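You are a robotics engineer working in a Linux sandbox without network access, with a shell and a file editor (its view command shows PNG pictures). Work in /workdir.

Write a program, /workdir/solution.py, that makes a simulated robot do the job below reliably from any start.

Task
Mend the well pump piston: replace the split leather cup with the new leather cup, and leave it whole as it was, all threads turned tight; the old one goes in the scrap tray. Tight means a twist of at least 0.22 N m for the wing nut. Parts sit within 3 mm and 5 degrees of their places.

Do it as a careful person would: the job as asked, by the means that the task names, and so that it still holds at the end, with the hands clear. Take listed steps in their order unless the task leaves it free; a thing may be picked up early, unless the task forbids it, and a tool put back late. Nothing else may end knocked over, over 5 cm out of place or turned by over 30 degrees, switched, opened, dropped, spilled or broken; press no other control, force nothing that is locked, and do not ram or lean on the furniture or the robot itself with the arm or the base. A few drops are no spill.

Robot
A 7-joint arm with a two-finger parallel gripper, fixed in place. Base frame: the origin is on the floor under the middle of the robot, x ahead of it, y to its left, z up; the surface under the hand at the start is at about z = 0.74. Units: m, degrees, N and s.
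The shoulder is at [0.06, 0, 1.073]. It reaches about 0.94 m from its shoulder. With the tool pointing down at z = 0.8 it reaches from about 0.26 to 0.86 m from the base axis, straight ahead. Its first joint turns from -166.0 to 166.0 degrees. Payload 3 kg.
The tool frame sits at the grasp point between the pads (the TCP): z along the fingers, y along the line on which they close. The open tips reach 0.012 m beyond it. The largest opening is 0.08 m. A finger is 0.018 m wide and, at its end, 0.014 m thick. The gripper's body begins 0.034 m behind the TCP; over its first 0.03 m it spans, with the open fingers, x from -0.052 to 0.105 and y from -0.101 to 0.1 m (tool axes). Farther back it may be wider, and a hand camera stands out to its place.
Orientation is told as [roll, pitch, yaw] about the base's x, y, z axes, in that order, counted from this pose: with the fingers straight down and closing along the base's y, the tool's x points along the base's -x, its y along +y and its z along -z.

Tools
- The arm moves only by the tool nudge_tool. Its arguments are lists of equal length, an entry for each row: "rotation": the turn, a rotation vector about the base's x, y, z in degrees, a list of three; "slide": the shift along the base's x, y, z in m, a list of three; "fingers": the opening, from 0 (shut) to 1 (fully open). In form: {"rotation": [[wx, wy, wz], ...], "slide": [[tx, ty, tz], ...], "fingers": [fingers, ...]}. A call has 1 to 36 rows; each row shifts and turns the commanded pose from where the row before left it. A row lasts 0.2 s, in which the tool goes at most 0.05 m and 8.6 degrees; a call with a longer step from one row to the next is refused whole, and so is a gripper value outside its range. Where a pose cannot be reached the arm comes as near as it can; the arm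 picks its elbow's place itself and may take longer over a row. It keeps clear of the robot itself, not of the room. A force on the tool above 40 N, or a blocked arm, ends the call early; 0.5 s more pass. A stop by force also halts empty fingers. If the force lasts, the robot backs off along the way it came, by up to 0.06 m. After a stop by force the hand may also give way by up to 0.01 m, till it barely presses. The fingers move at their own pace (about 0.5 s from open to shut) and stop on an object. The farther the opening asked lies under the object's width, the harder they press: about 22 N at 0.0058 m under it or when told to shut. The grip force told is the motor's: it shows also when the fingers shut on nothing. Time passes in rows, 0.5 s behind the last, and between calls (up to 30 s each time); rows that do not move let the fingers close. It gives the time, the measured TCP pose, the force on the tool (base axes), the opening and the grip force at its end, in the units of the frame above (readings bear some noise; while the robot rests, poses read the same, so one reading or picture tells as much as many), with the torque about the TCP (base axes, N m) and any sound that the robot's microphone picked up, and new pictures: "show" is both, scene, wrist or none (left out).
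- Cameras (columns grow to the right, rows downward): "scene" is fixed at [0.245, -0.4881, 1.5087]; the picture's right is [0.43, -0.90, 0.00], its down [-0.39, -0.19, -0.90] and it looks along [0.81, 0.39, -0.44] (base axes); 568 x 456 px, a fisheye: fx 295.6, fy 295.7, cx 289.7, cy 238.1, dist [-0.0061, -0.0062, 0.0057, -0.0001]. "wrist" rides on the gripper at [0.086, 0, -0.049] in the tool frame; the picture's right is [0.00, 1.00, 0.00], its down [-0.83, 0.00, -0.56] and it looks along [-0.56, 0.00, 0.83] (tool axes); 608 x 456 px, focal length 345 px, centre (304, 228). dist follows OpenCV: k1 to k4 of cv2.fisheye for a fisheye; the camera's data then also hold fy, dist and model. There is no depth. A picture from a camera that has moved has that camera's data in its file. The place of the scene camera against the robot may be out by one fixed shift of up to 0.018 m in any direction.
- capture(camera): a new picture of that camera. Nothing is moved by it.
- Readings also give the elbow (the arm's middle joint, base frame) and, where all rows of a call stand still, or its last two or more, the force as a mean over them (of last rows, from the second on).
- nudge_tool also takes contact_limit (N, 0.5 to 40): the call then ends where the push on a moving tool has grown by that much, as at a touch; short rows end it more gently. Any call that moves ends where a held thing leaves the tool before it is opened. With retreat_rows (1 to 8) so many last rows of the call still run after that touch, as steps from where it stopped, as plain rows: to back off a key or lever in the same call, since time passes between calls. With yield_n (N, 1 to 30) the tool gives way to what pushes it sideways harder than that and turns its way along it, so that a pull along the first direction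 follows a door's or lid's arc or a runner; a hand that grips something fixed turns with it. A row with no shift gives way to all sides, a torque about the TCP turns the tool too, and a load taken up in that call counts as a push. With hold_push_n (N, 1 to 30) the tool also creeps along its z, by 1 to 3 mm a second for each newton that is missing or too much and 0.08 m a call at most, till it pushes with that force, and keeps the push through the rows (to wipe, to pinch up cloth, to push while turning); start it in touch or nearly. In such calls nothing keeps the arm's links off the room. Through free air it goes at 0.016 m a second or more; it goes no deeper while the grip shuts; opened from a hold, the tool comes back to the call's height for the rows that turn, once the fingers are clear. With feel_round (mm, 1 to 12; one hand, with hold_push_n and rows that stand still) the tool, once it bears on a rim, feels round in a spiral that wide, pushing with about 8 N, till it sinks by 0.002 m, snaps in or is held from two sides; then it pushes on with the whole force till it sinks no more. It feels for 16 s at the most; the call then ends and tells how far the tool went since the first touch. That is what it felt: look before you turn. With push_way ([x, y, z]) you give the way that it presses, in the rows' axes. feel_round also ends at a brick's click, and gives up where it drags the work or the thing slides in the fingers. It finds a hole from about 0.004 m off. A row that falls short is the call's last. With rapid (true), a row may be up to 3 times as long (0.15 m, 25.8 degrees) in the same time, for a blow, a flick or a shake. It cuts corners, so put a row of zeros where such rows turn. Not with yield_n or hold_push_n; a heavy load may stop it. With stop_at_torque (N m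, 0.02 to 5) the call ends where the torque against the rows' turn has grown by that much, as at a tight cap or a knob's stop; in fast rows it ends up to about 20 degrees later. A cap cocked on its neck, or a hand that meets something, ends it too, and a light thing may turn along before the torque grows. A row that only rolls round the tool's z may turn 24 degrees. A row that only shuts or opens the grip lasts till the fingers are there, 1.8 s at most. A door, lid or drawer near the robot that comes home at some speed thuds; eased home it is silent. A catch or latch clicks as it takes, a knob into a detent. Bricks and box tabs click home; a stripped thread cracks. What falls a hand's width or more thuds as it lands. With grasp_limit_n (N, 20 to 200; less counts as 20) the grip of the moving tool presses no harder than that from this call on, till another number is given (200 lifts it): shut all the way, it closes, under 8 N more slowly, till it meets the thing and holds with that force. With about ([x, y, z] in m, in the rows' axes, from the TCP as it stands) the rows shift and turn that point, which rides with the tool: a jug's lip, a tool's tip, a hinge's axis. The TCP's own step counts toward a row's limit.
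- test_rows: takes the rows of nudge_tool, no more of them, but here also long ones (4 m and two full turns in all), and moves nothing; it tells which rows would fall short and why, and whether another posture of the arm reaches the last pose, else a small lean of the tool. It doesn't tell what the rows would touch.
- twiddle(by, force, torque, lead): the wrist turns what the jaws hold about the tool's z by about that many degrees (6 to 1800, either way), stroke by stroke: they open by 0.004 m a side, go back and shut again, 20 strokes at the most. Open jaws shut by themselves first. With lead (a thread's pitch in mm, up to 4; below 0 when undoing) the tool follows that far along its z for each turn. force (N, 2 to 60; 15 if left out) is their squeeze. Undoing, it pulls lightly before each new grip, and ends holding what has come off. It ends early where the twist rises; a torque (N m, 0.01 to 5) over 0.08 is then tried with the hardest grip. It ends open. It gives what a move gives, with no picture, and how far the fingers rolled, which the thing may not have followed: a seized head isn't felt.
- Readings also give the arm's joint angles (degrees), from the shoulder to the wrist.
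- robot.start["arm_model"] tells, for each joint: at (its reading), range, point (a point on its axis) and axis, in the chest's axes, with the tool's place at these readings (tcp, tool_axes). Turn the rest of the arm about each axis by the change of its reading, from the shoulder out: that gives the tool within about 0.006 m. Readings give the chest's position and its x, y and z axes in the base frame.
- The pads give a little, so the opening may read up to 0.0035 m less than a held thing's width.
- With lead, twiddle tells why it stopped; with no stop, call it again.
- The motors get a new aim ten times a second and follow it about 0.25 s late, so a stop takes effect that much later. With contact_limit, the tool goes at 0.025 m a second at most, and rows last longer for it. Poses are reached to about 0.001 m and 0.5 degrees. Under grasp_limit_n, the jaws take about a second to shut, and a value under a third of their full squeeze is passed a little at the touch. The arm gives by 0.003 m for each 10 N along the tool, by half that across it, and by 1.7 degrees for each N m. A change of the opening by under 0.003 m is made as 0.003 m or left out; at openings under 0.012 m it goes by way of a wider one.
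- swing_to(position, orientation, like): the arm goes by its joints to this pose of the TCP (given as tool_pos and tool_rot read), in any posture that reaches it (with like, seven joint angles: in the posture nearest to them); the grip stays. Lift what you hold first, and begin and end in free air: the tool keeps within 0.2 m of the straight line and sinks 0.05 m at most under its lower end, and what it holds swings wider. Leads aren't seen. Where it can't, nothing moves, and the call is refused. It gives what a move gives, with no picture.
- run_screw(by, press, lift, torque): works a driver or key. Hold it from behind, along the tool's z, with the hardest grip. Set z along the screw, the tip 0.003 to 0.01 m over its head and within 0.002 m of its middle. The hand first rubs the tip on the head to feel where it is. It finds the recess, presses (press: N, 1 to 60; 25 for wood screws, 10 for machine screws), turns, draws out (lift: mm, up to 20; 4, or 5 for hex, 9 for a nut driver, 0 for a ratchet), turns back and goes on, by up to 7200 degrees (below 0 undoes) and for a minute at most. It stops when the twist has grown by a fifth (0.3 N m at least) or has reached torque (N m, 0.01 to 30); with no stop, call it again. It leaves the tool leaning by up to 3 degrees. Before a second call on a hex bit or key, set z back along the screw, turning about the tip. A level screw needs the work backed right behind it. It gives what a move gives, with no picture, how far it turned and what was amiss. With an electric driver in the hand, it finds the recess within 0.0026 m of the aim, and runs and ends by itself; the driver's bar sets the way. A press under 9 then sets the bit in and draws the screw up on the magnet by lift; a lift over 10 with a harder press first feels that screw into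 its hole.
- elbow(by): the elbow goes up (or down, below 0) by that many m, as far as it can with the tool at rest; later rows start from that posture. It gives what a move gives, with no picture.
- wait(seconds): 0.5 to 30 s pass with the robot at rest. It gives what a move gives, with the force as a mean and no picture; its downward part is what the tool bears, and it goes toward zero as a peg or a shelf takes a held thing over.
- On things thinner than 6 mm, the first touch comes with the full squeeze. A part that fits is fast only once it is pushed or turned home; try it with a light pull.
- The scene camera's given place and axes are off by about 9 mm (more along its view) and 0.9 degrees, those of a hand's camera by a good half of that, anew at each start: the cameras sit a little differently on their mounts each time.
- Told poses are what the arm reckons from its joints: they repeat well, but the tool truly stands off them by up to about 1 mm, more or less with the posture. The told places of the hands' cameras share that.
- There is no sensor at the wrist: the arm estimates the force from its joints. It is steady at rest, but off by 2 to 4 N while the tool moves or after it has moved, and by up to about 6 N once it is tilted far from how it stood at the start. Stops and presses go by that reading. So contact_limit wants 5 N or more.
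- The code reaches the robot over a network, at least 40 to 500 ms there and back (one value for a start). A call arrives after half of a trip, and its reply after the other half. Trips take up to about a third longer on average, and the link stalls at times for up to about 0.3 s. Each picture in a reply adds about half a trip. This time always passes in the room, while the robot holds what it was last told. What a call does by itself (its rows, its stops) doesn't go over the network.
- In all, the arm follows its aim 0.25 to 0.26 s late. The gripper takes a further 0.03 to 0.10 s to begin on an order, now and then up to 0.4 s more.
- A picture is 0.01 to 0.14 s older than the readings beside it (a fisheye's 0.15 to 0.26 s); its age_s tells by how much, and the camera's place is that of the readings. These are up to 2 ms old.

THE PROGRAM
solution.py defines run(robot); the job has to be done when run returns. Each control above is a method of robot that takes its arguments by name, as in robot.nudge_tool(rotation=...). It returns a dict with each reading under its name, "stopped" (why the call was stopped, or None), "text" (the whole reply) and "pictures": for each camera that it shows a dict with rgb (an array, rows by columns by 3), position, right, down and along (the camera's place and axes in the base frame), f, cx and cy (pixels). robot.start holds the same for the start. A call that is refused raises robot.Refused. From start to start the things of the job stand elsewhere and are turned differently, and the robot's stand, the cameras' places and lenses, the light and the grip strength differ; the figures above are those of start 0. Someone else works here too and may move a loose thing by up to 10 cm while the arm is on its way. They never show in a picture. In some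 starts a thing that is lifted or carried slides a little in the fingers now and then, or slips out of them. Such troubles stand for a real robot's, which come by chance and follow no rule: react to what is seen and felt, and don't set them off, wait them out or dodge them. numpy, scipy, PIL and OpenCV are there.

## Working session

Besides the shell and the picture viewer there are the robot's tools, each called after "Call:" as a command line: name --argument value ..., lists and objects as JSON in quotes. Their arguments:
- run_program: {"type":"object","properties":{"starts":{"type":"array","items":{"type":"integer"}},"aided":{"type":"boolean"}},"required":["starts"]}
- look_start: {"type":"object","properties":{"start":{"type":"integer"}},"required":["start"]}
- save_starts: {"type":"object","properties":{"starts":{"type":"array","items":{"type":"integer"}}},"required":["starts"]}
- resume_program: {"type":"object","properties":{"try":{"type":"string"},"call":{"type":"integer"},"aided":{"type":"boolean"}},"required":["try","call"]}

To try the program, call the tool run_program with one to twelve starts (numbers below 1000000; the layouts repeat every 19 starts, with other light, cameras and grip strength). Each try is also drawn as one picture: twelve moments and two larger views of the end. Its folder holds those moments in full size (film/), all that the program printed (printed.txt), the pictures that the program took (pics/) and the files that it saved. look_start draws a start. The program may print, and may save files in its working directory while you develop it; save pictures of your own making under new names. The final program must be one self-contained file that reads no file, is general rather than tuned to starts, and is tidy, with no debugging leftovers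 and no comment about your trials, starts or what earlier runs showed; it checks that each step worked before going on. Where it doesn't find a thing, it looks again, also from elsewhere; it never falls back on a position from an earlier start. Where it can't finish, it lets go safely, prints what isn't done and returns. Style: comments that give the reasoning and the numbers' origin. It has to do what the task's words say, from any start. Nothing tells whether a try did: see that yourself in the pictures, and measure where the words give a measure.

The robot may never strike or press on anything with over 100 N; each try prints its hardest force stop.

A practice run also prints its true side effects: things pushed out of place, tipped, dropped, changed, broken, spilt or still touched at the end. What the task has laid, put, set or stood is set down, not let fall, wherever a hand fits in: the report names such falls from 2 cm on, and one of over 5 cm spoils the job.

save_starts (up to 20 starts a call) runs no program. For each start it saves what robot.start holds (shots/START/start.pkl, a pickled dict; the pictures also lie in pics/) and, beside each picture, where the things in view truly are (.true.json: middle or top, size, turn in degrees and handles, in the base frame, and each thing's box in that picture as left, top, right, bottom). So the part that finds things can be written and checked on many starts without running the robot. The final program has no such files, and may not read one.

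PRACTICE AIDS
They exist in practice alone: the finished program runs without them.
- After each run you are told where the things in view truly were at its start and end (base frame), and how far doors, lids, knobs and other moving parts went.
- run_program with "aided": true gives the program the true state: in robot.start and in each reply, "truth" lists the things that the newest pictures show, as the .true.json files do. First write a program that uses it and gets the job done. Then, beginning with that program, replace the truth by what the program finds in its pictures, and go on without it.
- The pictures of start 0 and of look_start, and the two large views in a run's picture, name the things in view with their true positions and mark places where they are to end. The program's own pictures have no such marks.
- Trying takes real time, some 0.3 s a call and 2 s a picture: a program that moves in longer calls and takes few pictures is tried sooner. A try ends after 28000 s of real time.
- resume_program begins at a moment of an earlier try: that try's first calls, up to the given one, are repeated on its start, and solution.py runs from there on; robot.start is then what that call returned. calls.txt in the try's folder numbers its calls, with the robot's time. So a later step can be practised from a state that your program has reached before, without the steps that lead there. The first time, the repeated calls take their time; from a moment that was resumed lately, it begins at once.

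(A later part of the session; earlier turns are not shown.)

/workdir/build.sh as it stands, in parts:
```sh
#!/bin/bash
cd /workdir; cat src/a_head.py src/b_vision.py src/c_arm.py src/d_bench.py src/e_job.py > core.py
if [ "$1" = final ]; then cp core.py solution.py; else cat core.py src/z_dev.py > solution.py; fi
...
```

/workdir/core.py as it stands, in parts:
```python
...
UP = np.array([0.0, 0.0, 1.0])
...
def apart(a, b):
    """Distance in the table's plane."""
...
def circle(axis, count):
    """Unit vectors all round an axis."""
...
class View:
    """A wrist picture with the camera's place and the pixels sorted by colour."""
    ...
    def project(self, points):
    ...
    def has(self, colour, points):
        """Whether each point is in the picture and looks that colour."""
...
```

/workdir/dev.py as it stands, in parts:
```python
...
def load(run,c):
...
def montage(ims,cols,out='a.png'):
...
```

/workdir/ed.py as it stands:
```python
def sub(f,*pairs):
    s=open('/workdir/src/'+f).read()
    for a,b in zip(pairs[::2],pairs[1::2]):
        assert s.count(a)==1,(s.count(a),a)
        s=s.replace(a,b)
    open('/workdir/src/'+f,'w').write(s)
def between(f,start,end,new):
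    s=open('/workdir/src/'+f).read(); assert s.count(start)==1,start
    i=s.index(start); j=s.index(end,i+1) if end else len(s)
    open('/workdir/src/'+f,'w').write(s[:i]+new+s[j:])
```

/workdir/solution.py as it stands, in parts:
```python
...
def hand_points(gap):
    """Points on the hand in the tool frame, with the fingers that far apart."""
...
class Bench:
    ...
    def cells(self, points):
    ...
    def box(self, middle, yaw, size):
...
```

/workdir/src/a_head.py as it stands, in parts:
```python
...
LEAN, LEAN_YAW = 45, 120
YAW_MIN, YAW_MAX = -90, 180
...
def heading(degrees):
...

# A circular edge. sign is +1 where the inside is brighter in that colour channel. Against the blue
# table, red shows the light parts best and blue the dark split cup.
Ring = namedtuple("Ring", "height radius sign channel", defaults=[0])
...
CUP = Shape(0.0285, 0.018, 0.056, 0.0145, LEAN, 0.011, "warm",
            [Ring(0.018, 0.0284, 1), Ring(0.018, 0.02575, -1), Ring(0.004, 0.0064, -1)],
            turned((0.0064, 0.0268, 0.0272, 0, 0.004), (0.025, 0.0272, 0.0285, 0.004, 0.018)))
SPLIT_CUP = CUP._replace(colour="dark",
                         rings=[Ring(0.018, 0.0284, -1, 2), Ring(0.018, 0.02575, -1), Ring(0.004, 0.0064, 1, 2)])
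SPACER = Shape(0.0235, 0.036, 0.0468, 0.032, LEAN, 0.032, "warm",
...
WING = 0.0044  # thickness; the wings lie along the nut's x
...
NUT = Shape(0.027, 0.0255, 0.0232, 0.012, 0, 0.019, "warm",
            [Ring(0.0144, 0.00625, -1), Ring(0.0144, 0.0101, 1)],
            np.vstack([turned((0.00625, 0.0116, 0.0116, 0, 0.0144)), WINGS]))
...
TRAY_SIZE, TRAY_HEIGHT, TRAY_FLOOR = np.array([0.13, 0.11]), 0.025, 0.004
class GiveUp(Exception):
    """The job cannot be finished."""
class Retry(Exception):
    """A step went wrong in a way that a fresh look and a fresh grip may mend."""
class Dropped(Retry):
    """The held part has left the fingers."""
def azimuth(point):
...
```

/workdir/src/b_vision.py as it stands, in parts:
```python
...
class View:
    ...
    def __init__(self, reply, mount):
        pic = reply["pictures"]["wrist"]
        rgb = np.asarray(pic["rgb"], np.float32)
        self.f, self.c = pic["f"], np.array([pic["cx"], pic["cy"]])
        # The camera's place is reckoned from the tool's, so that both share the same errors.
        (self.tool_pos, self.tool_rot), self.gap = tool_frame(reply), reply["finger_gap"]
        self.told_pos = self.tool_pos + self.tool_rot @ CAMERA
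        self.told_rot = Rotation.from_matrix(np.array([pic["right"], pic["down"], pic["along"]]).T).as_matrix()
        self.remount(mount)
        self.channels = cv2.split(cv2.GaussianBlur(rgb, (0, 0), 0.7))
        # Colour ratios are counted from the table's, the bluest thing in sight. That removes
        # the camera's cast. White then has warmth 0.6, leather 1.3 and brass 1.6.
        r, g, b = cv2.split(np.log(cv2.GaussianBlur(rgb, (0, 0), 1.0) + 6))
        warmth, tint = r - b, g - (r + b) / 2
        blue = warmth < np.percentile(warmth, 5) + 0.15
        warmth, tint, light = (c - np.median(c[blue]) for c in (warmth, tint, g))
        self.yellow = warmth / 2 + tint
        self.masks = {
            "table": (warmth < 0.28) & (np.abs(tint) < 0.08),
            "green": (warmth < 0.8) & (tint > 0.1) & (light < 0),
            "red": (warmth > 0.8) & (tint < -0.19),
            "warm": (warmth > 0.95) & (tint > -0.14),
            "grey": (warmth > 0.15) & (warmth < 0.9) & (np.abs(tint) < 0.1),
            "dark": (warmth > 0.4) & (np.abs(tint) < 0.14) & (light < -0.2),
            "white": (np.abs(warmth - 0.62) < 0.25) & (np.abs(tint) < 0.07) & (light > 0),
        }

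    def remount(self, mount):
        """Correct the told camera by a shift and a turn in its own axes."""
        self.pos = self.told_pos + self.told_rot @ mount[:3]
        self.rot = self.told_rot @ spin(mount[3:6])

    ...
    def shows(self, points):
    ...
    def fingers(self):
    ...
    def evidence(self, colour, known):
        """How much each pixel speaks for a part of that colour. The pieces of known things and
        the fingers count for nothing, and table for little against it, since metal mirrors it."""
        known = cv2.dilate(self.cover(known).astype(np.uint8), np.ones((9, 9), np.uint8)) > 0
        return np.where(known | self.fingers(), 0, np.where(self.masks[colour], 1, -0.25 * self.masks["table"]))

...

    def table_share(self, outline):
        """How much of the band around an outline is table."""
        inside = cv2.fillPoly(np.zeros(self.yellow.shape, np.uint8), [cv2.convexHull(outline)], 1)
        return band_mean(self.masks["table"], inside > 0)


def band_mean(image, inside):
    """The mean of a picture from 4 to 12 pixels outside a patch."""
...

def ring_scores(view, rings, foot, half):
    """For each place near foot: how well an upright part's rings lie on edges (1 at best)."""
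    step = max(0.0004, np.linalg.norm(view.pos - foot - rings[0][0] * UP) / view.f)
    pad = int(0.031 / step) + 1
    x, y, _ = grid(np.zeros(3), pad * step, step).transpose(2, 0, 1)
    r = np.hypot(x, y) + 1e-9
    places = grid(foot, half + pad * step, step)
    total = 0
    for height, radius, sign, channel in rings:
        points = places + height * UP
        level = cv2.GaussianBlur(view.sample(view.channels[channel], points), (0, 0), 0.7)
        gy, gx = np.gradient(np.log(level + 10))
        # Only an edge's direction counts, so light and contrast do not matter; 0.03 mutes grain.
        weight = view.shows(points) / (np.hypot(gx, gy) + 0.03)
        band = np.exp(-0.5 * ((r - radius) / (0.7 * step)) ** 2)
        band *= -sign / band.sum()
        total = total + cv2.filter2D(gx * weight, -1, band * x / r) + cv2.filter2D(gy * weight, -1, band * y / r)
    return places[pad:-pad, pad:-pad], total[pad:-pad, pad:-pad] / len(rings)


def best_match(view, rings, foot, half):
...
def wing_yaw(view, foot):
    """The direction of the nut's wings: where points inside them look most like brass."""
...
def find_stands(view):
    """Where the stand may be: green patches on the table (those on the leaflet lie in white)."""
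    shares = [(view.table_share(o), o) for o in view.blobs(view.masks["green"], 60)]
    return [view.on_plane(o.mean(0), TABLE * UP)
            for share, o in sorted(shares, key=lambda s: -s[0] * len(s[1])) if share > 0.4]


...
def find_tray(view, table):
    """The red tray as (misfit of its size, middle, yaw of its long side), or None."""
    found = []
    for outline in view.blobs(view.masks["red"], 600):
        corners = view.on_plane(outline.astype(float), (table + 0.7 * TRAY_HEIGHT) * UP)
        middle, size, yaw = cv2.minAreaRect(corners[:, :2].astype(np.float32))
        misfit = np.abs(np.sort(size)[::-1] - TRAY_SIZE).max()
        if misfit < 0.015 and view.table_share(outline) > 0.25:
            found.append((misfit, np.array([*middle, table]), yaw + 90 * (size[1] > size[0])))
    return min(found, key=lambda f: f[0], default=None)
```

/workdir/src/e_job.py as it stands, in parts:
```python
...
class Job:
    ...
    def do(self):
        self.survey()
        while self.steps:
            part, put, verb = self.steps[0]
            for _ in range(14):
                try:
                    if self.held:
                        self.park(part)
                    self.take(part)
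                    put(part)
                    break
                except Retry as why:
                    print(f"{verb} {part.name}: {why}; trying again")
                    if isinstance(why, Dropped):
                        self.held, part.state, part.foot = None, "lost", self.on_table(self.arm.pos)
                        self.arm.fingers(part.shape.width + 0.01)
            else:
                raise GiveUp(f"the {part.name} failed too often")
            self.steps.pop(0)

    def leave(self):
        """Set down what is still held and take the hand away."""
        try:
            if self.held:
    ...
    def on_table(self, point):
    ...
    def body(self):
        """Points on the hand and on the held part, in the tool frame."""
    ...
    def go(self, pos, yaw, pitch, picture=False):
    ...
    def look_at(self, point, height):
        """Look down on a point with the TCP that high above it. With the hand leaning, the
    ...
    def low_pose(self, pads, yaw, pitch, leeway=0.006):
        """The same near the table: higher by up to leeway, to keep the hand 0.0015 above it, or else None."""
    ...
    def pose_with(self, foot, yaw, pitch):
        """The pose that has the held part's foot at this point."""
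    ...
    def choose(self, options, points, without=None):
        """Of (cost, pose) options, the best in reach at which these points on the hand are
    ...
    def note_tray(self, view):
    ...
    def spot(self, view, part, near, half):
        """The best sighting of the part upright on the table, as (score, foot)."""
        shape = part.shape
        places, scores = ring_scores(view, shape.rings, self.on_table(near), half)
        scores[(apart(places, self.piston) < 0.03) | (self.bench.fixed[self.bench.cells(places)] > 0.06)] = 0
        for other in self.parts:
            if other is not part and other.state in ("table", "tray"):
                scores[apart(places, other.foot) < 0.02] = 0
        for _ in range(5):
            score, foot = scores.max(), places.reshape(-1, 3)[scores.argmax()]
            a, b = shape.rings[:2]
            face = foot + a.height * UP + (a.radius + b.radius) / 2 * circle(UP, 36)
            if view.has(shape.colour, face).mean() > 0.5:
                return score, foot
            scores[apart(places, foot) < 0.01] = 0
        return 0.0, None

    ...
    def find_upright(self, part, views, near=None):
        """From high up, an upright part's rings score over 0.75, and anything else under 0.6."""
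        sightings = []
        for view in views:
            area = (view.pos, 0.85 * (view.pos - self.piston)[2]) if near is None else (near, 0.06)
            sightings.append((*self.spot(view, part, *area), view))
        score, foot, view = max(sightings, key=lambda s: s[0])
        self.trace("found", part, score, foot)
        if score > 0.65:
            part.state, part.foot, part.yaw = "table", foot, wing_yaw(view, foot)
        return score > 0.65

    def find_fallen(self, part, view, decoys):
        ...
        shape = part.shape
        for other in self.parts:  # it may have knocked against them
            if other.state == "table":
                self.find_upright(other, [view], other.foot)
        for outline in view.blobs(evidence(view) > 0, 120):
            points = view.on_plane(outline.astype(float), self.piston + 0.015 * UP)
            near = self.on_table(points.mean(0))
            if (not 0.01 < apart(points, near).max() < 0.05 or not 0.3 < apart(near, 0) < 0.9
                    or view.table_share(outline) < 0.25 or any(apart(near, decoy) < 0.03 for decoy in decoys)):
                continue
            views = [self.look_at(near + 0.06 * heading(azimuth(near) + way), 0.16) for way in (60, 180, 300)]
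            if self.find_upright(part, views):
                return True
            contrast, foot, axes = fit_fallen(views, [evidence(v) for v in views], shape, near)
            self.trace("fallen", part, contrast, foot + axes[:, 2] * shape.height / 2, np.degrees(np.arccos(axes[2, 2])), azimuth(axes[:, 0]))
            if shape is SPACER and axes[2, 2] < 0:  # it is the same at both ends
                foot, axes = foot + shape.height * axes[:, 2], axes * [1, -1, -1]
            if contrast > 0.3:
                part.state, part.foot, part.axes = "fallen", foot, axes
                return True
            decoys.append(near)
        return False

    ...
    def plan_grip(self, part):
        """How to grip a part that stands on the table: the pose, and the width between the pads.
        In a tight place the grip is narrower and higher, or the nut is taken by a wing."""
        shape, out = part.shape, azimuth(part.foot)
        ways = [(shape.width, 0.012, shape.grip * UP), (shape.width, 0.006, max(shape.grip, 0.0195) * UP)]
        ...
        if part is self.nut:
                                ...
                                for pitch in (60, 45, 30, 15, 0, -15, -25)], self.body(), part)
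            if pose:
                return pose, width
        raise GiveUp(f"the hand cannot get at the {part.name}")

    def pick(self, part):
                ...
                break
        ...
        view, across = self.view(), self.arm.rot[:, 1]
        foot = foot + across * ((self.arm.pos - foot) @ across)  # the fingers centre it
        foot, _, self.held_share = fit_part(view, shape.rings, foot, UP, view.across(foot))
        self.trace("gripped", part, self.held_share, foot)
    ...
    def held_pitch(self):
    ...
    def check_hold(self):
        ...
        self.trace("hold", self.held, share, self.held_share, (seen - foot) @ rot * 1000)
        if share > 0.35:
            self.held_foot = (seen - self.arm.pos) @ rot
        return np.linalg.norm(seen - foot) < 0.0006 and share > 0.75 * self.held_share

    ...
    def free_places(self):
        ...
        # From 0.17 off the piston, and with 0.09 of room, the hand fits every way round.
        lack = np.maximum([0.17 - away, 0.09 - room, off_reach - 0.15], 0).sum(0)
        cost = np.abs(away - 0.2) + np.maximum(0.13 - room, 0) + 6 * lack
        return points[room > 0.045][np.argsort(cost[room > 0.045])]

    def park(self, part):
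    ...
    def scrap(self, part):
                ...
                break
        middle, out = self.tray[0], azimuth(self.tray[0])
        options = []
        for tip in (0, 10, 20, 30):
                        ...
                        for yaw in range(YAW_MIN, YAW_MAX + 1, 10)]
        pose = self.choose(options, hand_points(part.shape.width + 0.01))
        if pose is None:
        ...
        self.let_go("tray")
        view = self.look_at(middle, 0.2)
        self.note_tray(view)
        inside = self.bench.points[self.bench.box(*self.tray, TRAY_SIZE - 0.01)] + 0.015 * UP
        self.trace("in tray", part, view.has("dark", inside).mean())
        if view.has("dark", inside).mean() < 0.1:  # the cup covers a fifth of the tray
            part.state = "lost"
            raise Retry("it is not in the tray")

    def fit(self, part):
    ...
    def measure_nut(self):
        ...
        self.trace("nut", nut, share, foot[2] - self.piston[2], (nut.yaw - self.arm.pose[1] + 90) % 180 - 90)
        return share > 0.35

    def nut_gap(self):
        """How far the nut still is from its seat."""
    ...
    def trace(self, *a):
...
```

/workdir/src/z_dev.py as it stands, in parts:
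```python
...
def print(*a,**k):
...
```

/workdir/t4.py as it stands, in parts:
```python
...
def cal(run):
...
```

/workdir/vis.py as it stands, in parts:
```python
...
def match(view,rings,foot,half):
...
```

```bash
cd /workdir; cut -c1-170 runs/024_start36/log.txt | sed -n '/INJECT wing/,/parked foll/p' | grep -v "found .* None\|found \(foll\|upper\|spacer\|new\)" | head -36; cat > t17.py <<'EOF'
from t4 import *
pres=[];absn=[]
for d in sorted(glob.glob('runs/024_*'))+sorted(glob.glob('runs/022_*'))+sorted(glob.glob('runs/023_*')):
    run=d[5:]
    if not os.path.exists(d+'/cal.pkl'): continue
    M,P,e=cal(run); k=0
    for l in open(d+'/log.txt'):
        m=re.match(r'c(\d+) t\d+ nut wing nut ([\d.]+) ([\d.]+) \S+ +TRUE (\[.*?\])',l)
        if not m: continue
        T=eval(m[4]); on=T[2]>0.88 and apart(T,P)<0.004; k+=1
        if on and k%3: continue
        v=View(load(run,int(m[1])),M); foot=P+float(m[3])*UP
        w=v.has('warm',foot+0.0144*UP+0.0085*circle(UP,36)).mean()
        (pres if on else absn).append((round(w,2),float(m[2])))
print(len(pres),sorted(pres)[:12],min(p[1] for p in pres)); print(len(absn),sorted(absn)[-8:],max(p[1] for p in absn))
EOF
python t17.py
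```

```text
c125 INJECT wing nut step 0 d 0.065
c125 SLIDE wing nut [ -7.4 -38.1 130.7] tilt 0 -> 91 z 0.892 gap 0.0 ['show']
c125 >> take off the wing nut: it slipped out of the fingers; trying again
c127 t312 nut wing nut 0.2847 0.1441 15.51  TRUE [0.445, 0.427, 0.76] tilt 91 yaw -180.0
c128 t315 found wing nut 0.3176 [0.4902, 0.5282, 0.7409]  TRUE [0.445, 0.427, 0.76] tilt 91 yaw -180.0
c131 t324 fallen wing nut 0.5679 [0.4449, 0.4269, 0.7602] 84.17 -178.6  TRUE [0.445, 0.427, 0.76] tilt 91 yaw -180.0
c132 t324 pick fallen wing nut 180 -30  TRUE [0.445, 0.427, 0.76] tilt 91 yaw -180.0
c140 >> take off the wing nut: the fingers missed it; trying again
c141 t355 nut wing nut 0.2639 0.1432 13.75  TRUE [0.48, 0.44, 0.76] tilt 90 yaw -164.0
c142 t358 found wing nut 0.3403 [0.4328, 0.5275, 0.7409]  TRUE [0.48, 0.44, 0.76] tilt 90 yaw -164.0
c145 t366 found wing nut 0.3214 [0.4605, 0.4186, 0.7409]  TRUE [0.48, 0.44, 0.76] tilt 90 yaw -164.0
c145 t366 fallen wing nut 0.6571 [0.4806, 0.4406, 0.7575] 85.71 16.04  TRUE [0.48, 0.44, 0.76] tilt 90 yaw -164.0
c146 t366 pick fallen wing nut 30 60  TRUE [0.48, 0.44, 0.76] tilt 90 yaw -164.0
c157 >> take off the wing nut: the fingers missed it; trying again
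c159 t412 nut wing nut 0.2569 0.1434 28.76  TRUE [0.469, 0.444, 0.765] tilt 40 yaw 143.0
c160 t414 found wing nut 0.6894 [0.4702, 0.4427, 0.7409]  TRUE [0.469, 0.444, 0.765] tilt 40 yaw 143.0
c163 t428 spot wing nut 0.6507 [0.4692, 0.4437, 0.7409] -80.84 60 0.0232  TRUE [0.469, 0.444, 0.765] tilt 40 yaw 143.0
c170 t441 gripped wing nut 0.2361 [0.469, 0.4434, 0.7408]  TRUE [0.469, 0.444, 0.765] tilt 39 yaw 142.0
c172 STOP stopped in row 36: the held thing left the tool; the commanded pose is now the measured one [0.3632, 0.4053, 0.8959]
c172 >> take off the wing nut: it slipped out of the fingers; trying again
c174 t456 nut wing nut 0.3125 0.1473 -26.19  TRUE [0.363, 0.442, 0.752] tilt 90 yaw 121.0
c175 t460 found wing nut 0.3404 [0.4804, 0.5481, 0.7409]  TRUE [0.363, 0.442, 0.752] tilt 90 yaw 121.0
c178 t468 found wing nut 0.2312 [0.3553, 0.4366, 0.7409]  TRUE [0.363, 0.442, 0.752] tilt 90 yaw 121.0
c178 t468 fallen wing nut 0.0265 [0.3119, 0.1137, 0.7623] 151.1 -31.86  TRUE [0.363, 0.442, 0.752] tilt 90 yaw 121.0
c181 t481 found wing nut 0.3013 [0.4831, 0.4668, 0.7409]  TRUE [0.363, 0.442, 0.752] tilt 90 yaw 121.0
c181 t481 fallen wing nut 0.8364 [0.3637, 0.4421, 0.7531] 86.78 120.8  TRUE [0.363, 0.442, 0.752] tilt 90 yaw 121.0
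c182 t481 pick fallen wing nut 180 55  TRUE [0.363, 0.442, 0.752] tilt 90 yaw 121.0
c191 >> take off the wing nut: it has to be stood up first; trying again
c193 SLIDE wing nut [-0.1  0.1 -0.7] tilt 90 -> 80 z 0.792 gap 0.0518 ['show']
c194 t507 parked wing nut 0.0001 0.0192 65  TRUE [0.286, 0.356, 0.762] tilt 80 yaw 84.0
c197 t513 nut wing nut 0.2222 0.1464 -83.38  TRUE [0.3, 0.355, 0.75] tilt 127 yaw 80.0
c198 t518 found wing nut 0.5347 [0.2916, 0.3561, 0.7409]  TRUE [0.3, 0.355, 0.75] tilt 127 yaw 80.0
c201 t526 found wing nut 0.6406 [0.2923, 0.3561, 0.7409]  TRUE [0.3, 0.355, 0.75] tilt 127 yaw 80.0
c201 t526 fallen wing nut -0.0447 [0.1815, 0.2374, 0.7636] 140.2 149.1  TRUE [0.3, 0.355, 0.75] tilt 127 yaw 80.0
c204 t537 found wing nut 0.5262 [0.2919, 0.3559, 0.7409]  TRUE [0.3, 0.355, 0.75] tilt 127 yaw 80.0
c204 t537 fallen wing nut 0.8041 [0.3001, 0.355, 0.7512] 126 79.71  TRUE [0.3, 0.355, 0.75] tilt 127 yaw 80.0
171 [(np.float64(1.0), 0.5347), (np.float64(1.0), 0.5417), (np.float64(1.0), 0.5417), (np.float64(1.0), 0.5486), (np.float64(1.0), 0.5486), (np.float64(1.0), 0.5556), (np.float64(1.0), 0.5556), (np.float64(1.0), 0.5625), (np.float64(1.0), 0.5625), (np.float64(1.0), 0.5625), (np.float64(1.0), 0.5625), (np.float64(1.0), 0.5625)] 0.5347
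29 [(np.float64(0.0), 0.2847), (np.float64(0.0), 0.2847), (np.float64(0.0), 0.2917), (np.float64(0.0), 0.3125), (np.float64(0.0), 0.3125), (np.float64(0.0), 0.3194), (np.float64(0.0), 0.3889), (np.float64(0.06), 0.3194)] 0.3889
```

```bash
cd /workdir; cat > e1.py <<'EOF'
from ed import *
sub('b_vision.py',
'''        }

    def remount''','''        }
        self.masks["ground"] = self.masks["table"] | self.masks["red"]  # what a part may lie on

    def remount''',
'''the fingers count for nothing, and table for little against it, since metal mirrors it."""''',
'''the fingers count for nothing, and ground for little against it, since metal mirrors it."""''',
'''-0.25 * self.masks["table"]))''','''-0.25 * self.masks["ground"]))''',
'''    def table_share(self, outline):
        """How much of the band around an outline is table."""''','''    def ground_share(self, outline):
        """How much of the band around an outline is table or tray."""''',
'''        return band_mean(self.masks["table"], inside > 0)''','''        return band_mean(self.masks["ground"], inside > 0)''',
'''(view.table_share(o), o)''','''(view.ground_share(o), o)''',
'''view.table_share(outline) > 0.25''','''view.ground_share(outline) > 0.25''')
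sub('a_head.py',
'''SPLIT_CUP = CUP''','''WALL = 0.0035  # a cup's wall between flat pads
SPLIT_CUP = CUP''')
sub('e_job.py',
'''view.table_share(outline) < 0.25''','''view.ground_share(outline) < 0.25''',
'''            if contrast > 0.3:
''','''            if contrast > 0.45:  # a part gives over 0.55, the stand's shadow up to 0.36
''',
'''                        self.arm.fingers(part.shape.width + 0.01)
            else:
''','''                        self.arm.fingers(part.shape.width + 0.01)
                except GiveUp:
                    # A split cup that has slipped into the tray may stay there if it cannot be had again.
                    if part is not self.old or self.held or not self.is_scrapped():
                        raise
                    break
            else:
''',
'''        places, scores = ring_scores(view, shape.rings, self.on_table(near), half)''',
'''        places, scores = ring_scores(view, shape.rings, near, half)''',
'''            area = (view.pos, 0.85 * (view.pos - self.piston)[2]) if near is None else (near, 0.06)''',
'''            area = (self.on_table(view.pos), 0.85 * (view.pos - self.piston)[2]) if near is None else (near, 0.06)''',
'''            part.state, part.foot, part.yaw = "table", foot, wing_yaw(view, foot)
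''','''            part.state, part.foot, part.yaw = "table", self.on_table(foot), wing_yaw(view, foot)
            if self.tray and self.bench.box(*self.tray, TRAY_SIZE)[self.bench.cells(foot)]:
                part.foot[2] += TRAY_FLOOR
''',
'''        foot = foot + across * ((self.arm.pos - foot) @ across)  # the fingers centre it
''','''        foot = foot + across * ((self.arm.pos - pos - shift) @ across)  # the fingers centre it
''',
'''        lack = np.maximum([0.17 - away, 0.09 - room, off_reach - 0.15], 0).sum(0)
''','''        lack = np.maximum([0.17 - away, 0.09 - room, off_reach - 0.15], 0).sum(0)
        if self.tray:  # good parts are not carried over the scrap
            lack += np.max([0.13 - apart(t * points + (1 - t) * self.piston, self.tray[0]) for t in (0.3, 0.6, 1)], 0).clip(0)
''',
'''        pose = self.choose(options, hand_points(part.shape.width + 0.01))''','''        pose = self.choose(options, hand_points(self.arm.gap + 0.011))''',
'''        view = self.look_at(middle, 0.2)
        self.note_tray(view)
        inside = self.bench.points[self.bench.box(*self.tray, TRAY_SIZE - 0.01)] + 0.015 * UP
        self.trace("in tray", part, view.has("dark", inside).mean())
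        if view.has("dark", inside).mean() < 0.1:  # the cup covers a fifth of the tray
            part.state = "lost"
            raise Retry("it is not in the tray")
''','''        if not self.is_scrapped():
            part.state = "lost"
            raise Retry("it is not in the tray")

    def is_scrapped(self):
        """Look whether the split cup lies in the tray, of which it covers a fifth."""
        if not self.tray:
            return False
        view = self.look_at(self.tray[0], 0.2)
        self.note_tray(view)
        inside = self.bench.points[self.bench.box(*self.tray, TRAY_SIZE - 0.01)] + 0.015 * UP
        self.trace("in tray", self.old, view.has("dark", inside).mean())
        return view.has("dark", inside).mean() > 0.1
''',
'''        middle, out = self.tray[0], azimuth(self.tray[0])
''','''        if not self.tray:
            raise GiveUp("the tray was not found")
        middle, out = self.tray[0], azimuth(self.tray[0])
''',
'''        return np.linalg.norm(seen - foot) < 0.0006 and share > 0.75 * self.held_share''',
'''        return np.linalg.norm(seen - foot) < 0.0006 and share > max(0.75 * self.held_share, 0.45)''',
'''        if share > 0.35:
            nut.foot, nut.yaw''','''        there = share > 0.35 and view.has("warm", face(NUT, foot)).mean() > 0.5  # the follower has like edges
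        if there:
            nut.foot, nut.yaw''',
'''        return share > 0.35

    def nut_gap''','''        return there

    def nut_gap''',
'''            a, b = shape.rings[:2]
            face = foot + a.height * UP + (a.radius + b.radius) / 2 * circle(UP, 36)
            if view.has(shape.colour, face).mean() > 0.5:
''','''            if view.has(shape.colour, face(shape, foot)).mean() > 0.5:
''')
between('e_job.py','''        In a tight place the grip is narrower''','''            if pose:
                return pose, width''','''        In a tight place the grip is narrower and higher, or it takes a wing or a cup's wall."""
        shape, out = part.shape, azimuth(part.foot)
        # Width, play of the fingers, and the pads' place: along the wings, along the jaws, and up.
        ways = [(shape.width, 0.012, 0, 0, shape.grip), (shape.width, 0.006, 0, 0, max(shape.grip, 0.0195))]
        yaws = [(0, yaw) for yaw in range(YAW_MIN, YAW_MAX + 1, 10)]
        if part is self.nut:
            ways += [(WING, 0.016, side * 0.021, 0, 0.024) for side in (1, -1)]
            # The wings clear the fingers while they are less than 44 degrees askew.
            yaws = [(abs(skew) / 40, part.yaw - out + turn + skew)
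                    for turn in range(-540, 541, 180) for skew in range(-30, 31, 10)]
        elif shape in (CUP, SPLIT_CUP):
            ways += [(WALL, 0.01, 0, side * 0.0265, 0.017) for side in (1, -1)]
        for width, play, along, across, up in ways:
            self.arm.opening = width + play
            pads = part.foot + along * heading(part.yaw) + up * UP
            pose = self.choose([(cost + abs(yaw - LEAN_YAW) / 600 + (pitch != shape.pitch) * (1 + abs(pitch) / 200),
                                 self.low_pose(pads + across * heading(out + yaw + 90), out + yaw, pitch))
                                for cost, yaw in yaws if YAW_MIN <= yaw <= YAW_MAX
                                for pitch in ((15, 0) if across else (60, 45, 30, 15, 0, -15, -25))], self.body(), part)
''')
sub('e_job.py','elif shape in (CUP, SPLIT_CUP):','elif shape.solid is CUP.solid:')
sub('b_vision.py','''def ring_scores(''','''def face(shape, foot):
    """Points on an upright part's top face, between its first two rings."""
    a, b = shape.rings[:2]
    return foot + a.height * UP + (a.radius + b.radius) / 2 * circle(UP, 36)


def ring_scores(''')
EOF
python e1.py
cat > src/x_tray.py <<'EOF'

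# dev only: let two parts go over the tray
_tr={}
_take=Job.take
def _take2(j,part):
    _take(j,part)
    if not _tr:
        rng=np.random.default_rng(int(j.piston[0]*1e6)); _tr['rng']=rng; _tr['steps']={4,int(rng.choice([0,1,2,3,5]))}
    step=10-len(j.steps); rng=_tr['rng']
    if step in _tr['steps'] and abs(j.held_pitch()-part.shape.pitch)<5:
        _tr['steps'].discard(step)
        p=j.tray[0]+rng.uniform(-.03,.03)*heading(j.tray[1])+rng.uniform(-.022,.022)*heading(j.tray[1]+90)+rng.choice([0.03,0.03,0.09])*UP
        j.go(*j.pose_with(p,azimuth(p)+120,j.held_pitch()))
        _print('c%d INJECT tray'%_calls[0],part.name,p.round(3),file=_log,flush=True)
        j.arm.fingers(j.arm.gap+0.012)
        raise Dropped('let go over the tray')
Job.take=_take2
EOF
./build.sh; cat src/x_tray.py >> solution.py
```

```text
(no output)
```

Call:
run_program --starts '[35,43,45,49,50,53]' --aided true

```text
start 35: the program ran to its end; ended at 976 s after 406 calls; force stops 0; side effects: none; picture: runs/025_start35/film.png
truly, at the start (base frame, m): leather cup middle [0.653, 0.028, 0.749], turned 22.0 degrees; brass spacer middle [0.795, -0.02, 0.832], turned -90.0 degrees; leather cup middle [0.795, -0.02, 0.859], turned -90.0 degrees; piston follower middle [0.795, -0.02, 0.867], turned -90.0 degrees; wing nut middle [0.795, -0.02, 0.893], turned -90.0 degrees; split leather cup middle [0.795, -0.02, 0.819], turned -90.0 degrees; scrap tray top [0.723, -0.169, 0.744], turned -51.0 degrees
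truly, at the end (base frame, m): leather cup middle [0.795, -0.02, 0.819], turned 161.0 degrees; brass spacer middle [0.795, -0.02, 0.832], turned -89.0 degrees; leather cup middle [0.795, -0.02, 0.859], turned -90.0 degrees; piston follower middle [0.796, -0.02, 0.867], turned -89.0 degrees; wing nut middle [0.795, -0.02, 0.893], turned -32.0 degrees; split leather cup middle [0.724, -0.172, 0.753], turned -116.0 degrees; scrap tray top [0.723, -0.169, 0.744], turned -51.0 degrees; scrap tray middle [0.723, -0.169, 0.752], turned -51.0 degrees; leaflet middle [1.065, -0.098, 0.873], turned -100.0 degrees
scrap the split cup: let go over the tray; trying again
scrap the split cup: it has to be stood up first; trying again
fit the new cup: let go over the tray; trying again
fit the new cup: it has to be stood up first; trying again
fit the new cup: it slipped out of the fingers; trying again
Done: the new cup is in, the wing nut is tight and the split cup is in the tray.

start 43: the program ran to its end; ended at 462 s after 175 calls; force stops 0; side effects: none; picture: runs/025_start43/film.png
truly, at the start (base frame, m): leather cup middle [0.303, 0.583, 0.749], turned -23.0 degrees; brass spacer middle [0.506, 0.477, 0.832], turned -45.0 degrees; leather cup middle [0.506, 0.477, 0.859], turned -45.0 degrees; piston follower middle [0.506, 0.477, 0.867], turned -45.0 degrees; wing nut middle [0.506, 0.477, 0.893], turned -45.0 degrees; split leather cup middle [0.506, 0.477, 0.819], turned -45.0 degrees; scrap tray top [0.677, 0.304, 0.744], turned -47.0 degrees
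truly, at the end (base frame, m): leather cup middle [0.698, 0.31, 0.763], turned -61.0 degrees; brass spacer middle [0.526, 0.197, 0.758], turned -68.0 degrees; piston follower middle [0.446, 0.277, 0.753], turned -116.0 degrees; wing nut middle [0.345, 0.357, 0.753], turned -14.0 degrees; split leather cup middle [0.653, 0.3, 0.753], turned -63.0 degrees; scrap tray top [0.677, 0.304, 0.744], turned -47.0 degrees; scrap tray middle [0.677, 0.304, 0.752], turned -47.0 degrees; leaflet middle [0.62, 0.642, 0.873], turned -37.0 degrees
scrap the split cup: let go over the tray; trying again
fit the new cup: let go over the tray; trying again
Not finished: the hand cannot get at the fallen new cup. Still to do: fit the new cup, fit the spacer, fit the upper cup, fit the follower, fit the wing nut

start 45: the program ran to its end; ended at 968 s after 389 calls; force stops 0; side effects: none; picture: runs/025_start45/film.png
truly, at the start (base frame, m): leather cup middle [0.483, 0.59, 0.749], turned 100.0 degrees; brass spacer middle [0.576, 0.548, 0.832], turned -45.0 degrees; leather cup middle [0.576, 0.548, 0.859], turned -45.0 degrees; piston follower middle [0.576, 0.548, 0.867], turned -45.0 degrees; wing nut middle [0.576, 0.548, 0.893], turned -45.0 degrees; split leather cup middle [0.576, 0.548, 0.819], turned -45.0 degrees; scrap tray top [0.766, 0.382, 0.744], turned -43.0 degrees
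truly, at the end (base frame, m): leather cup middle [0.576, 0.548, 0.819], turned 112.0 degrees; brass spacer middle [0.576, 0.549, 0.832], turned -45.0 degrees; leather cup middle [0.576, 0.548, 0.859], turned -45.0 degrees; piston follower middle [0.576, 0.548, 0.867], turned -45.0 degrees; wing nut middle [0.576, 0.548, 0.893], turned 16.0 degrees; split leather cup middle [0.77, 0.383, 0.753], turned 83.0 degrees; scrap tray top [0.766, 0.382, 0.744], turned -43.0 degrees; leaflet middle [0.81, 0.69, 0.873], turned -32.0 degrees; scrap tray middle [0.766, 0.382, 0.752], turned -43.0 degrees
scrap the split cup: let go over the tray; trying again
scrap the split cup: it has to be stood up first; trying again
fit the new cup: let go over the tray; trying again
fit the new cup: it has to be stood up first; trying again
Done: the new cup is in, the wing nut is tight and the split cup is in the tray.

start 49: the program ran to its end; ended at 879 s after 356 calls; force stops 0; side effects: piston worn was dropped, not set down; picture: runs/025_start49/film.png
truly, at the start (base frame, m): leather cup middle [0.481, 0.233, 0.749], turned 153.0 degrees; brass spacer middle [0.576, 0.406, 0.832], turned -45.0 degrees; leather cup middle [0.576, 0.406, 0.859], turned -45.0 degrees; piston follower middle [0.576, 0.406, 0.867], turned -45.0 degrees; wing nut middle [0.576, 0.406, 0.893], turned -45.0 degrees; split leather cup middle [0.576, 0.406, 0.819], turned -45.0 degrees; scrap tray top [0.641, 0.173, 0.744], turned -41.0 degrees
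truly, at the end (base frame, m): leather cup middle [0.576, 0.407, 0.819], turned 160.0 degrees; brass spacer middle [0.577, 0.406, 0.832], turned 67.0 degrees; leather cup middle [0.577, 0.406, 0.859], turned -46.0 degrees; piston follower middle [0.576, 0.407, 0.867], turned -45.0 degrees; wing nut middle [0.576, 0.406, 0.893], turned 6.0 degrees; split leather cup middle [0.667, 0.178, 0.753], turned -65.0 degrees; scrap tray top [0.641, 0.173, 0.744], turned -41.0 degrees; leaflet middle [0.677, 0.584, 0.873], turned -61.0 degrees; scrap tray middle [0.641, 0.173, 0.752], turned -41.0 degrees
take off the spacer: let go over the tray; trying again
scrap the split cup: let go over the tray; trying again
fit the spacer: it slipped out of the fingers; trying again
Done: the new cup is in, the wing nut is tight and the split cup is in the tray.

start 50: the program ran to its end; ended at 893 s after 349 calls; force stops 0; side effects: none; picture: runs/025_start50/film.png
truly, at the start (base frame, m): leather cup middle [0.544, 0.512, 0.749], turned 124.0 degrees; brass spacer middle [0.541, 0.371, 0.832], turned -45.0 degrees; leather cup middle [0.541, 0.371, 0.859], turned -45.0 degrees; piston follower middle [0.541, 0.371, 0.867], turned -45.0 degrees; wing nut middle [0.541, 0.371, 0.893], turned -45.0 degrees; split leather cup middle [0.541, 0.371, 0.819], turned -45.0 degrees; scrap tray top [0.687, 0.249, 0.744], turned -68.0 degrees
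truly, at the end (base frame, m): leather cup middle [0.541, 0.371, 0.819], turned 96.0 degrees; brass spacer middle [0.541, 0.372, 0.832], turned 108.0 degrees; leather cup middle [0.541, 0.372, 0.859], turned -55.0 degrees; piston follower middle [0.541, 0.371, 0.867], turned -43.0 degrees; wing nut middle [0.541, 0.371, 0.893], turned 7.0 degrees; split leather cup middle [0.688, 0.229, 0.753], turned -61.0 degrees; scrap tray top [0.687, 0.249, 0.744], turned -68.0 degrees; leaflet middle [0.738, 0.558, 0.873], turned -42.0 degrees; scrap tray middle [0.687, 0.249, 0.752], turned -68.0 degrees
take off the follower: let go over the tray; trying again
scrap the split cup: let go over the tray; trying again
Done: the new cup is in, the wing nut is tight and the split cup is in the tray.

start 53: the program ran to its end; ended at 907 s after 355 calls; force stops 0; side effects: none; picture: runs/025_start53/film.png
truly, at the start (base frame, m): leather cup middle [0.45, 0.55, 0.749], turned -101.0 degrees; brass spacer middle [0.576, 0.477, 0.832], turned -45.0 degrees; leather cup middle [0.576, 0.477, 0.859], turned -45.0 degrees; piston follower middle [0.576, 0.477, 0.867], turned -45.0 degrees; wing nut middle [0.576, 0.477, 0.893], turned -45.0 degrees; split leather cup middle [0.576, 0.477, 0.819], turned -45.0 degrees; scrap tray top [0.721, 0.214, 0.744], turned -78.0 degrees
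truly, at the end (base frame, m): leather cup middle [0.577, 0.478, 0.819], turned -112.0 degrees; brass spacer middle [0.577, 0.478, 0.832], turned -45.0 degrees; leather cup middle [0.577, 0.478, 0.859], turned -45.0 degrees; piston follower middle [0.576, 0.477, 0.867], turned -14.0 degrees; wing nut middle [0.576, 0.477, 0.893], turned 13.0 degrees; split leather cup middle [0.729, 0.196, 0.753], turned -69.0 degrees; scrap tray top [0.721, 0.214, 0.744], turned -78.0 degrees; leaflet middle [0.797, 0.617, 0.873], turned -60.0 degrees; scrap tray middle [0.721, 0.214, 0.752], turned -78.0 degrees
take off the follower: let go over the tray; trying again
scrap the split cup: let go over the tray; trying again
Done: the new cup is in, the wing nut is tight and the split cup is in the tray.
```

```bash
cd /workdir; for s in 35 43 49 50 53; do echo == $s; grep -A9 "INJECT tray" runs/025_start$s/log.txt | grep -E "split|INJECT|>>|fallen|found new" | grep -v "on_rod\|SLIDE\|None" | cut -c1-150; done
```

```text
== 35
c157 INJECT tray split cup [ 0.712 -0.183  0.771]
c158 >> scrap the split cup: let go over the tray; trying again
c161 t402 found split cup 0.2737 [0.7106, -0.1788, 0.7408]  TRUE [0.711, -0.184, 0.753] tilt 0 yaw -102.0
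c201 INJECT tray new cup [ 0.748 -0.177  0.771]
c202 >> fit the new cup: let go over the tray; trying again
c205 t500 found new cup 0.4408 [0.7505, -0.1765, 0.7408]  TRUE [0.748, -0.177, 0.771] tilt 0 yaw 6.0
c208 t509 found new cup 0.4145 [0.7468, -0.1799, 0.7408]  TRUE [0.748, -0.177, 0.771] tilt 0 yaw 6.0
== 43
c150 INJECT tray split cup [0.652 0.3   0.771]
c151 >> scrap the split cup: let go over the tray; trying again
c154 t396 found split cup 0.3523 [0.6564, 0.3018, 0.7406]  TRUE [0.653, 0.3, 0.753] tilt 0 yaw -63.0
c166 INJECT tray new cup [0.697 0.313 0.771]
c167 >> fit the new cup: let go over the tray; trying again
c170 t445 found new cup 0.4914 [0.6987, 0.3089, 0.7406]  TRUE [0.698, 0.31, 0.763] tilt 26 yaw -61.0
c173 t454 found new cup 0.4353 [0.7002, 0.3103, 0.7406]  TRUE [0.698, 0.31, 0.763] tilt 26 yaw -61.0
== 49
c137 INJECT tray spacer [0.636 0.158 0.77 ]
c138 >> take off the spacer: let go over the tray; trying again
c168 INJECT tray split cup [0.666 0.178 0.83 ]
c169 >> scrap the split cup: let go over the tray; trying again
c172 t438 found split cup 0.272 [0.6618, 0.1783, 0.7403]  TRUE [0.667, 0.178, 0.753] tilt 0 yaw -65.0
== 50
c126 INJECT tray follower [0.691 0.229 0.77 ]
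c127 >> take off the follower: let go over the tray; trying again
c173 INJECT tray split cup [0.688 0.229 0.77 ]
c174 >> scrap the split cup: let go over the tray; trying again
c177 t443 found split cup 0.3226 [0.6834, 0.23, 0.7402]  TRUE [0.688, 0.229, 0.753] tilt 0 yaw -61.0
== 53
c121 INJECT tray follower [0.727 0.19  0.83 ]
c122 >> take off the follower: let go over the tray; trying again
c182 INJECT tray split cup [0.729 0.196 0.83 ]
c183 >> scrap the split cup: let go over the tray; trying again
c186 t469 found split cup 0.2965 [0.7251, 0.1969, 0.7405]  TRUE [0.729, 0.196, 0.753] tilt 0 yaw -69.0
```

```bash
cd /workdir; cat > e1.py <<'EOF'
from ed import *
sub('b_vision.py','''        self.channels = cv2.split(cv2.GaussianBlur(rgb, (0, 0), 0.7))
''','''        self.channels = [cv2.GaussianBlur(c, (0, 0), 0.7) for c in (rgb[..., 0], rgb.max(-1))]
''')
sub('a_head.py','''# A circular edge. sign is +1 where the inside is brighter in that colour channel. Against the blue
# table, red shows the light parts best and blue the dark split cup.''','''# A circular edge. sign is +1 where the inside is brighter in that channel. Red (0) shows the light
# parts best; the brightest colour (1) shows the dark split cup, on the blue table or in the red tray.''',
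'Ring(0.018, 0.0284, -1, 2)','Ring(0.018, 0.0284, -1, 1)','Ring(0.004, 0.0064, 1, 2)','Ring(0.004, 0.0064, 1, 1)')
EOF
python e1.py; ./build.sh; cat > t18.py <<'EOF'
from t4 import *
for d in sorted(glob.glob('runs/025_*'))+sorted(glob.glob('runs/024_*'))+sorted(glob.glob('runs/022_*')):
    run=d[5:]
    if not os.path.exists(d+'/cal.pkl'): continue
    M,P,e=cal(run); out=[]
    for l in open(d+'/log.txt'):
        m=re.match(r'c(\d+) t\d+ (found|spot|on_rod) split cup ([\d.]+).* TRUE (\[.*?\]) tilt (\d+)',l)
        if not m or len(out)>3: continue
        T=np.array(eval(m[4])); v=View(load(run,int(m[1])),M)
        if m[2]=='on_rod': s,f=best_match(v,SPLIT_CUP.rings[:2],P+0.07*UP,0.002)
        else:
            if not v.shows(T): continue
            s,f=best_match(v,SPLIT_CUP.rings,np.r_[T[:2],P[2]],0.1)
        out.append('%s %s>%.2f z%.3f t%s e%.1f'%(m[2],m[3][:4],s,T[2],m[5],apart(f,T)*1000))
    if out: print(run,' | '.join(out))
EOF
python t18.py
```

```text
025_start35 on_rod 0.17>0.18 z0.753 t0 e183.4 | found 0.27>0.44 z0.753 t0 e4.1 | found 0.33>0.38 z0.753 t0 e4.5 | spot 0.46>0.41 z0.749 t0 e3.8
025_start43 on_rod 0.13>0.13 z0.753 t0 e228.1 | found 0.35>0.54 z0.753 t0 e2.9 | found 0.34>0.45 z0.753 t0 e2.5
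025_start45 on_rod 0.16>0.17 z0.753 t0 e259.7 | found 0.34>0.44 z0.753 t0 e5.4 | found 0.37>0.50 z0.753 t0 e5.3 | spot 0.44>0.37 z0.749 t0 e4.9
025_start49 on_rod 0.14>0.14 z0.753 t0 e243.5 | found 0.27>0.43 z0.753 t0 e3.6 | found 0.32>0.37 z0.753 t0 e4.6
025_start50 on_rod 0.11>0.12 z0.753 t0 e202.3 | found 0.32>0.38 z0.753 t0 e4.0 | found 0.37>0.35 z0.753 t0 e4.2
025_start53 on_rod 0.13>0.14 z0.753 t0 e319.4 | found 0.29>0.44 z0.753 t0 e2.4 | found 0.37>0.42 z0.753 t0 e4.7
024_start36 on_rod 0.73>0.71 z0.819 t0 e0.2
024_start39 on_rod 0.15>0.15 z0.749 t180 e268.3 | found 0>0.34 z0.749 t180 e20.0 | found 0.21>0.33 z0.749 t180 e20.3 | found 0.24>0.30 z0.749 t180 e10.1
024_start43 on_rod 0.14>0.15 z0.753 t180 e214.3 | found 0>0.27 z0.753 t180 e36.6 | found 0>0.26 z0.753 t180 e35.7 | found 0.34>0.32 z0.753 t180 e40.3
022_start30 found 0.23>0.30 z0.819 t0 e44.3 | found 0.27>0.30 z0.819 t0 e49.4 | on_rod 0.70>0.63 z0.819 t0 e0.6
022_start33 found 0.51>0.38 z0.749 t0 e8.6 | found 0.55>0.41 z0.749 t0 e5.0 | spot 0.50>0.37 z0.749 t0 e5.4 | found 0.40>0.34 z0.752 t7 e2.4
```

```bash
cd /workdir; cat > t19.py <<'EOF'
from t4 import *
ims=[]
for run,kind,z in (('025_start35','spot',0),('025_start45','spot',0),('022_start33','found',0),('025_start43','found',0.004),('025_start53','found',0.004),('025_start49','found',0.004)):
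    M,P,e=cal(run)
    for l in open(f'runs/{run}/log.txt'):
        m=re.match(r'c(\d+) t\d+ (%s) split cup ([\d.]+).* TRUE (\[.*?\]) tilt (\d+)'%kind,l)
        if m: break
    r=load(run,int(m[1])); v=View(r,M); T=np.array(eval(m[4])); T[2]=P[2]+z
    c=v.project(T+0.012*UP); h=np.linalg.norm(v.project(T+0.018*UP+0.04*circle(UP,8))-c,axis=1).max(); k=170/h
    A=np.array([[k,0,170-k*c[0]],[0,k,170-k*c[1]]]); im=cv2.warpAffine((255*(r['pictures']['wrist']['rgb'][...,::-1]/255)**0.6).astype(np.uint8),A,(340,340),flags=cv2.INTER_CUBIC)
    for g in SPLIT_CUP.rings:
        for p in v.project(T+g.height*UP+g.radius*circle(UP,24)): cv2.circle(im,tuple(np.rint(k*(p-c)+170).astype(int)),1,(0,255,0),-1)
    print(run,[round(float(best_match(v,[g],T,0.0015)[0]),2) for g in SPLIT_CUP.rings]); ims.append(im)
montage(ims,3)
EOF
python t19.py
```

```text
025_start35 [0.6, 0.72, 0.32]
025_start45 [0.54, 0.69, 0.23]
022_start33 [0.62, 0.74, 0.18]
025_start43 [0.41, 0.74, 0.55]
025_start53 [0.51, 0.75, 0.3]
025_start49 [0.4, 0.74, 0.37]
```

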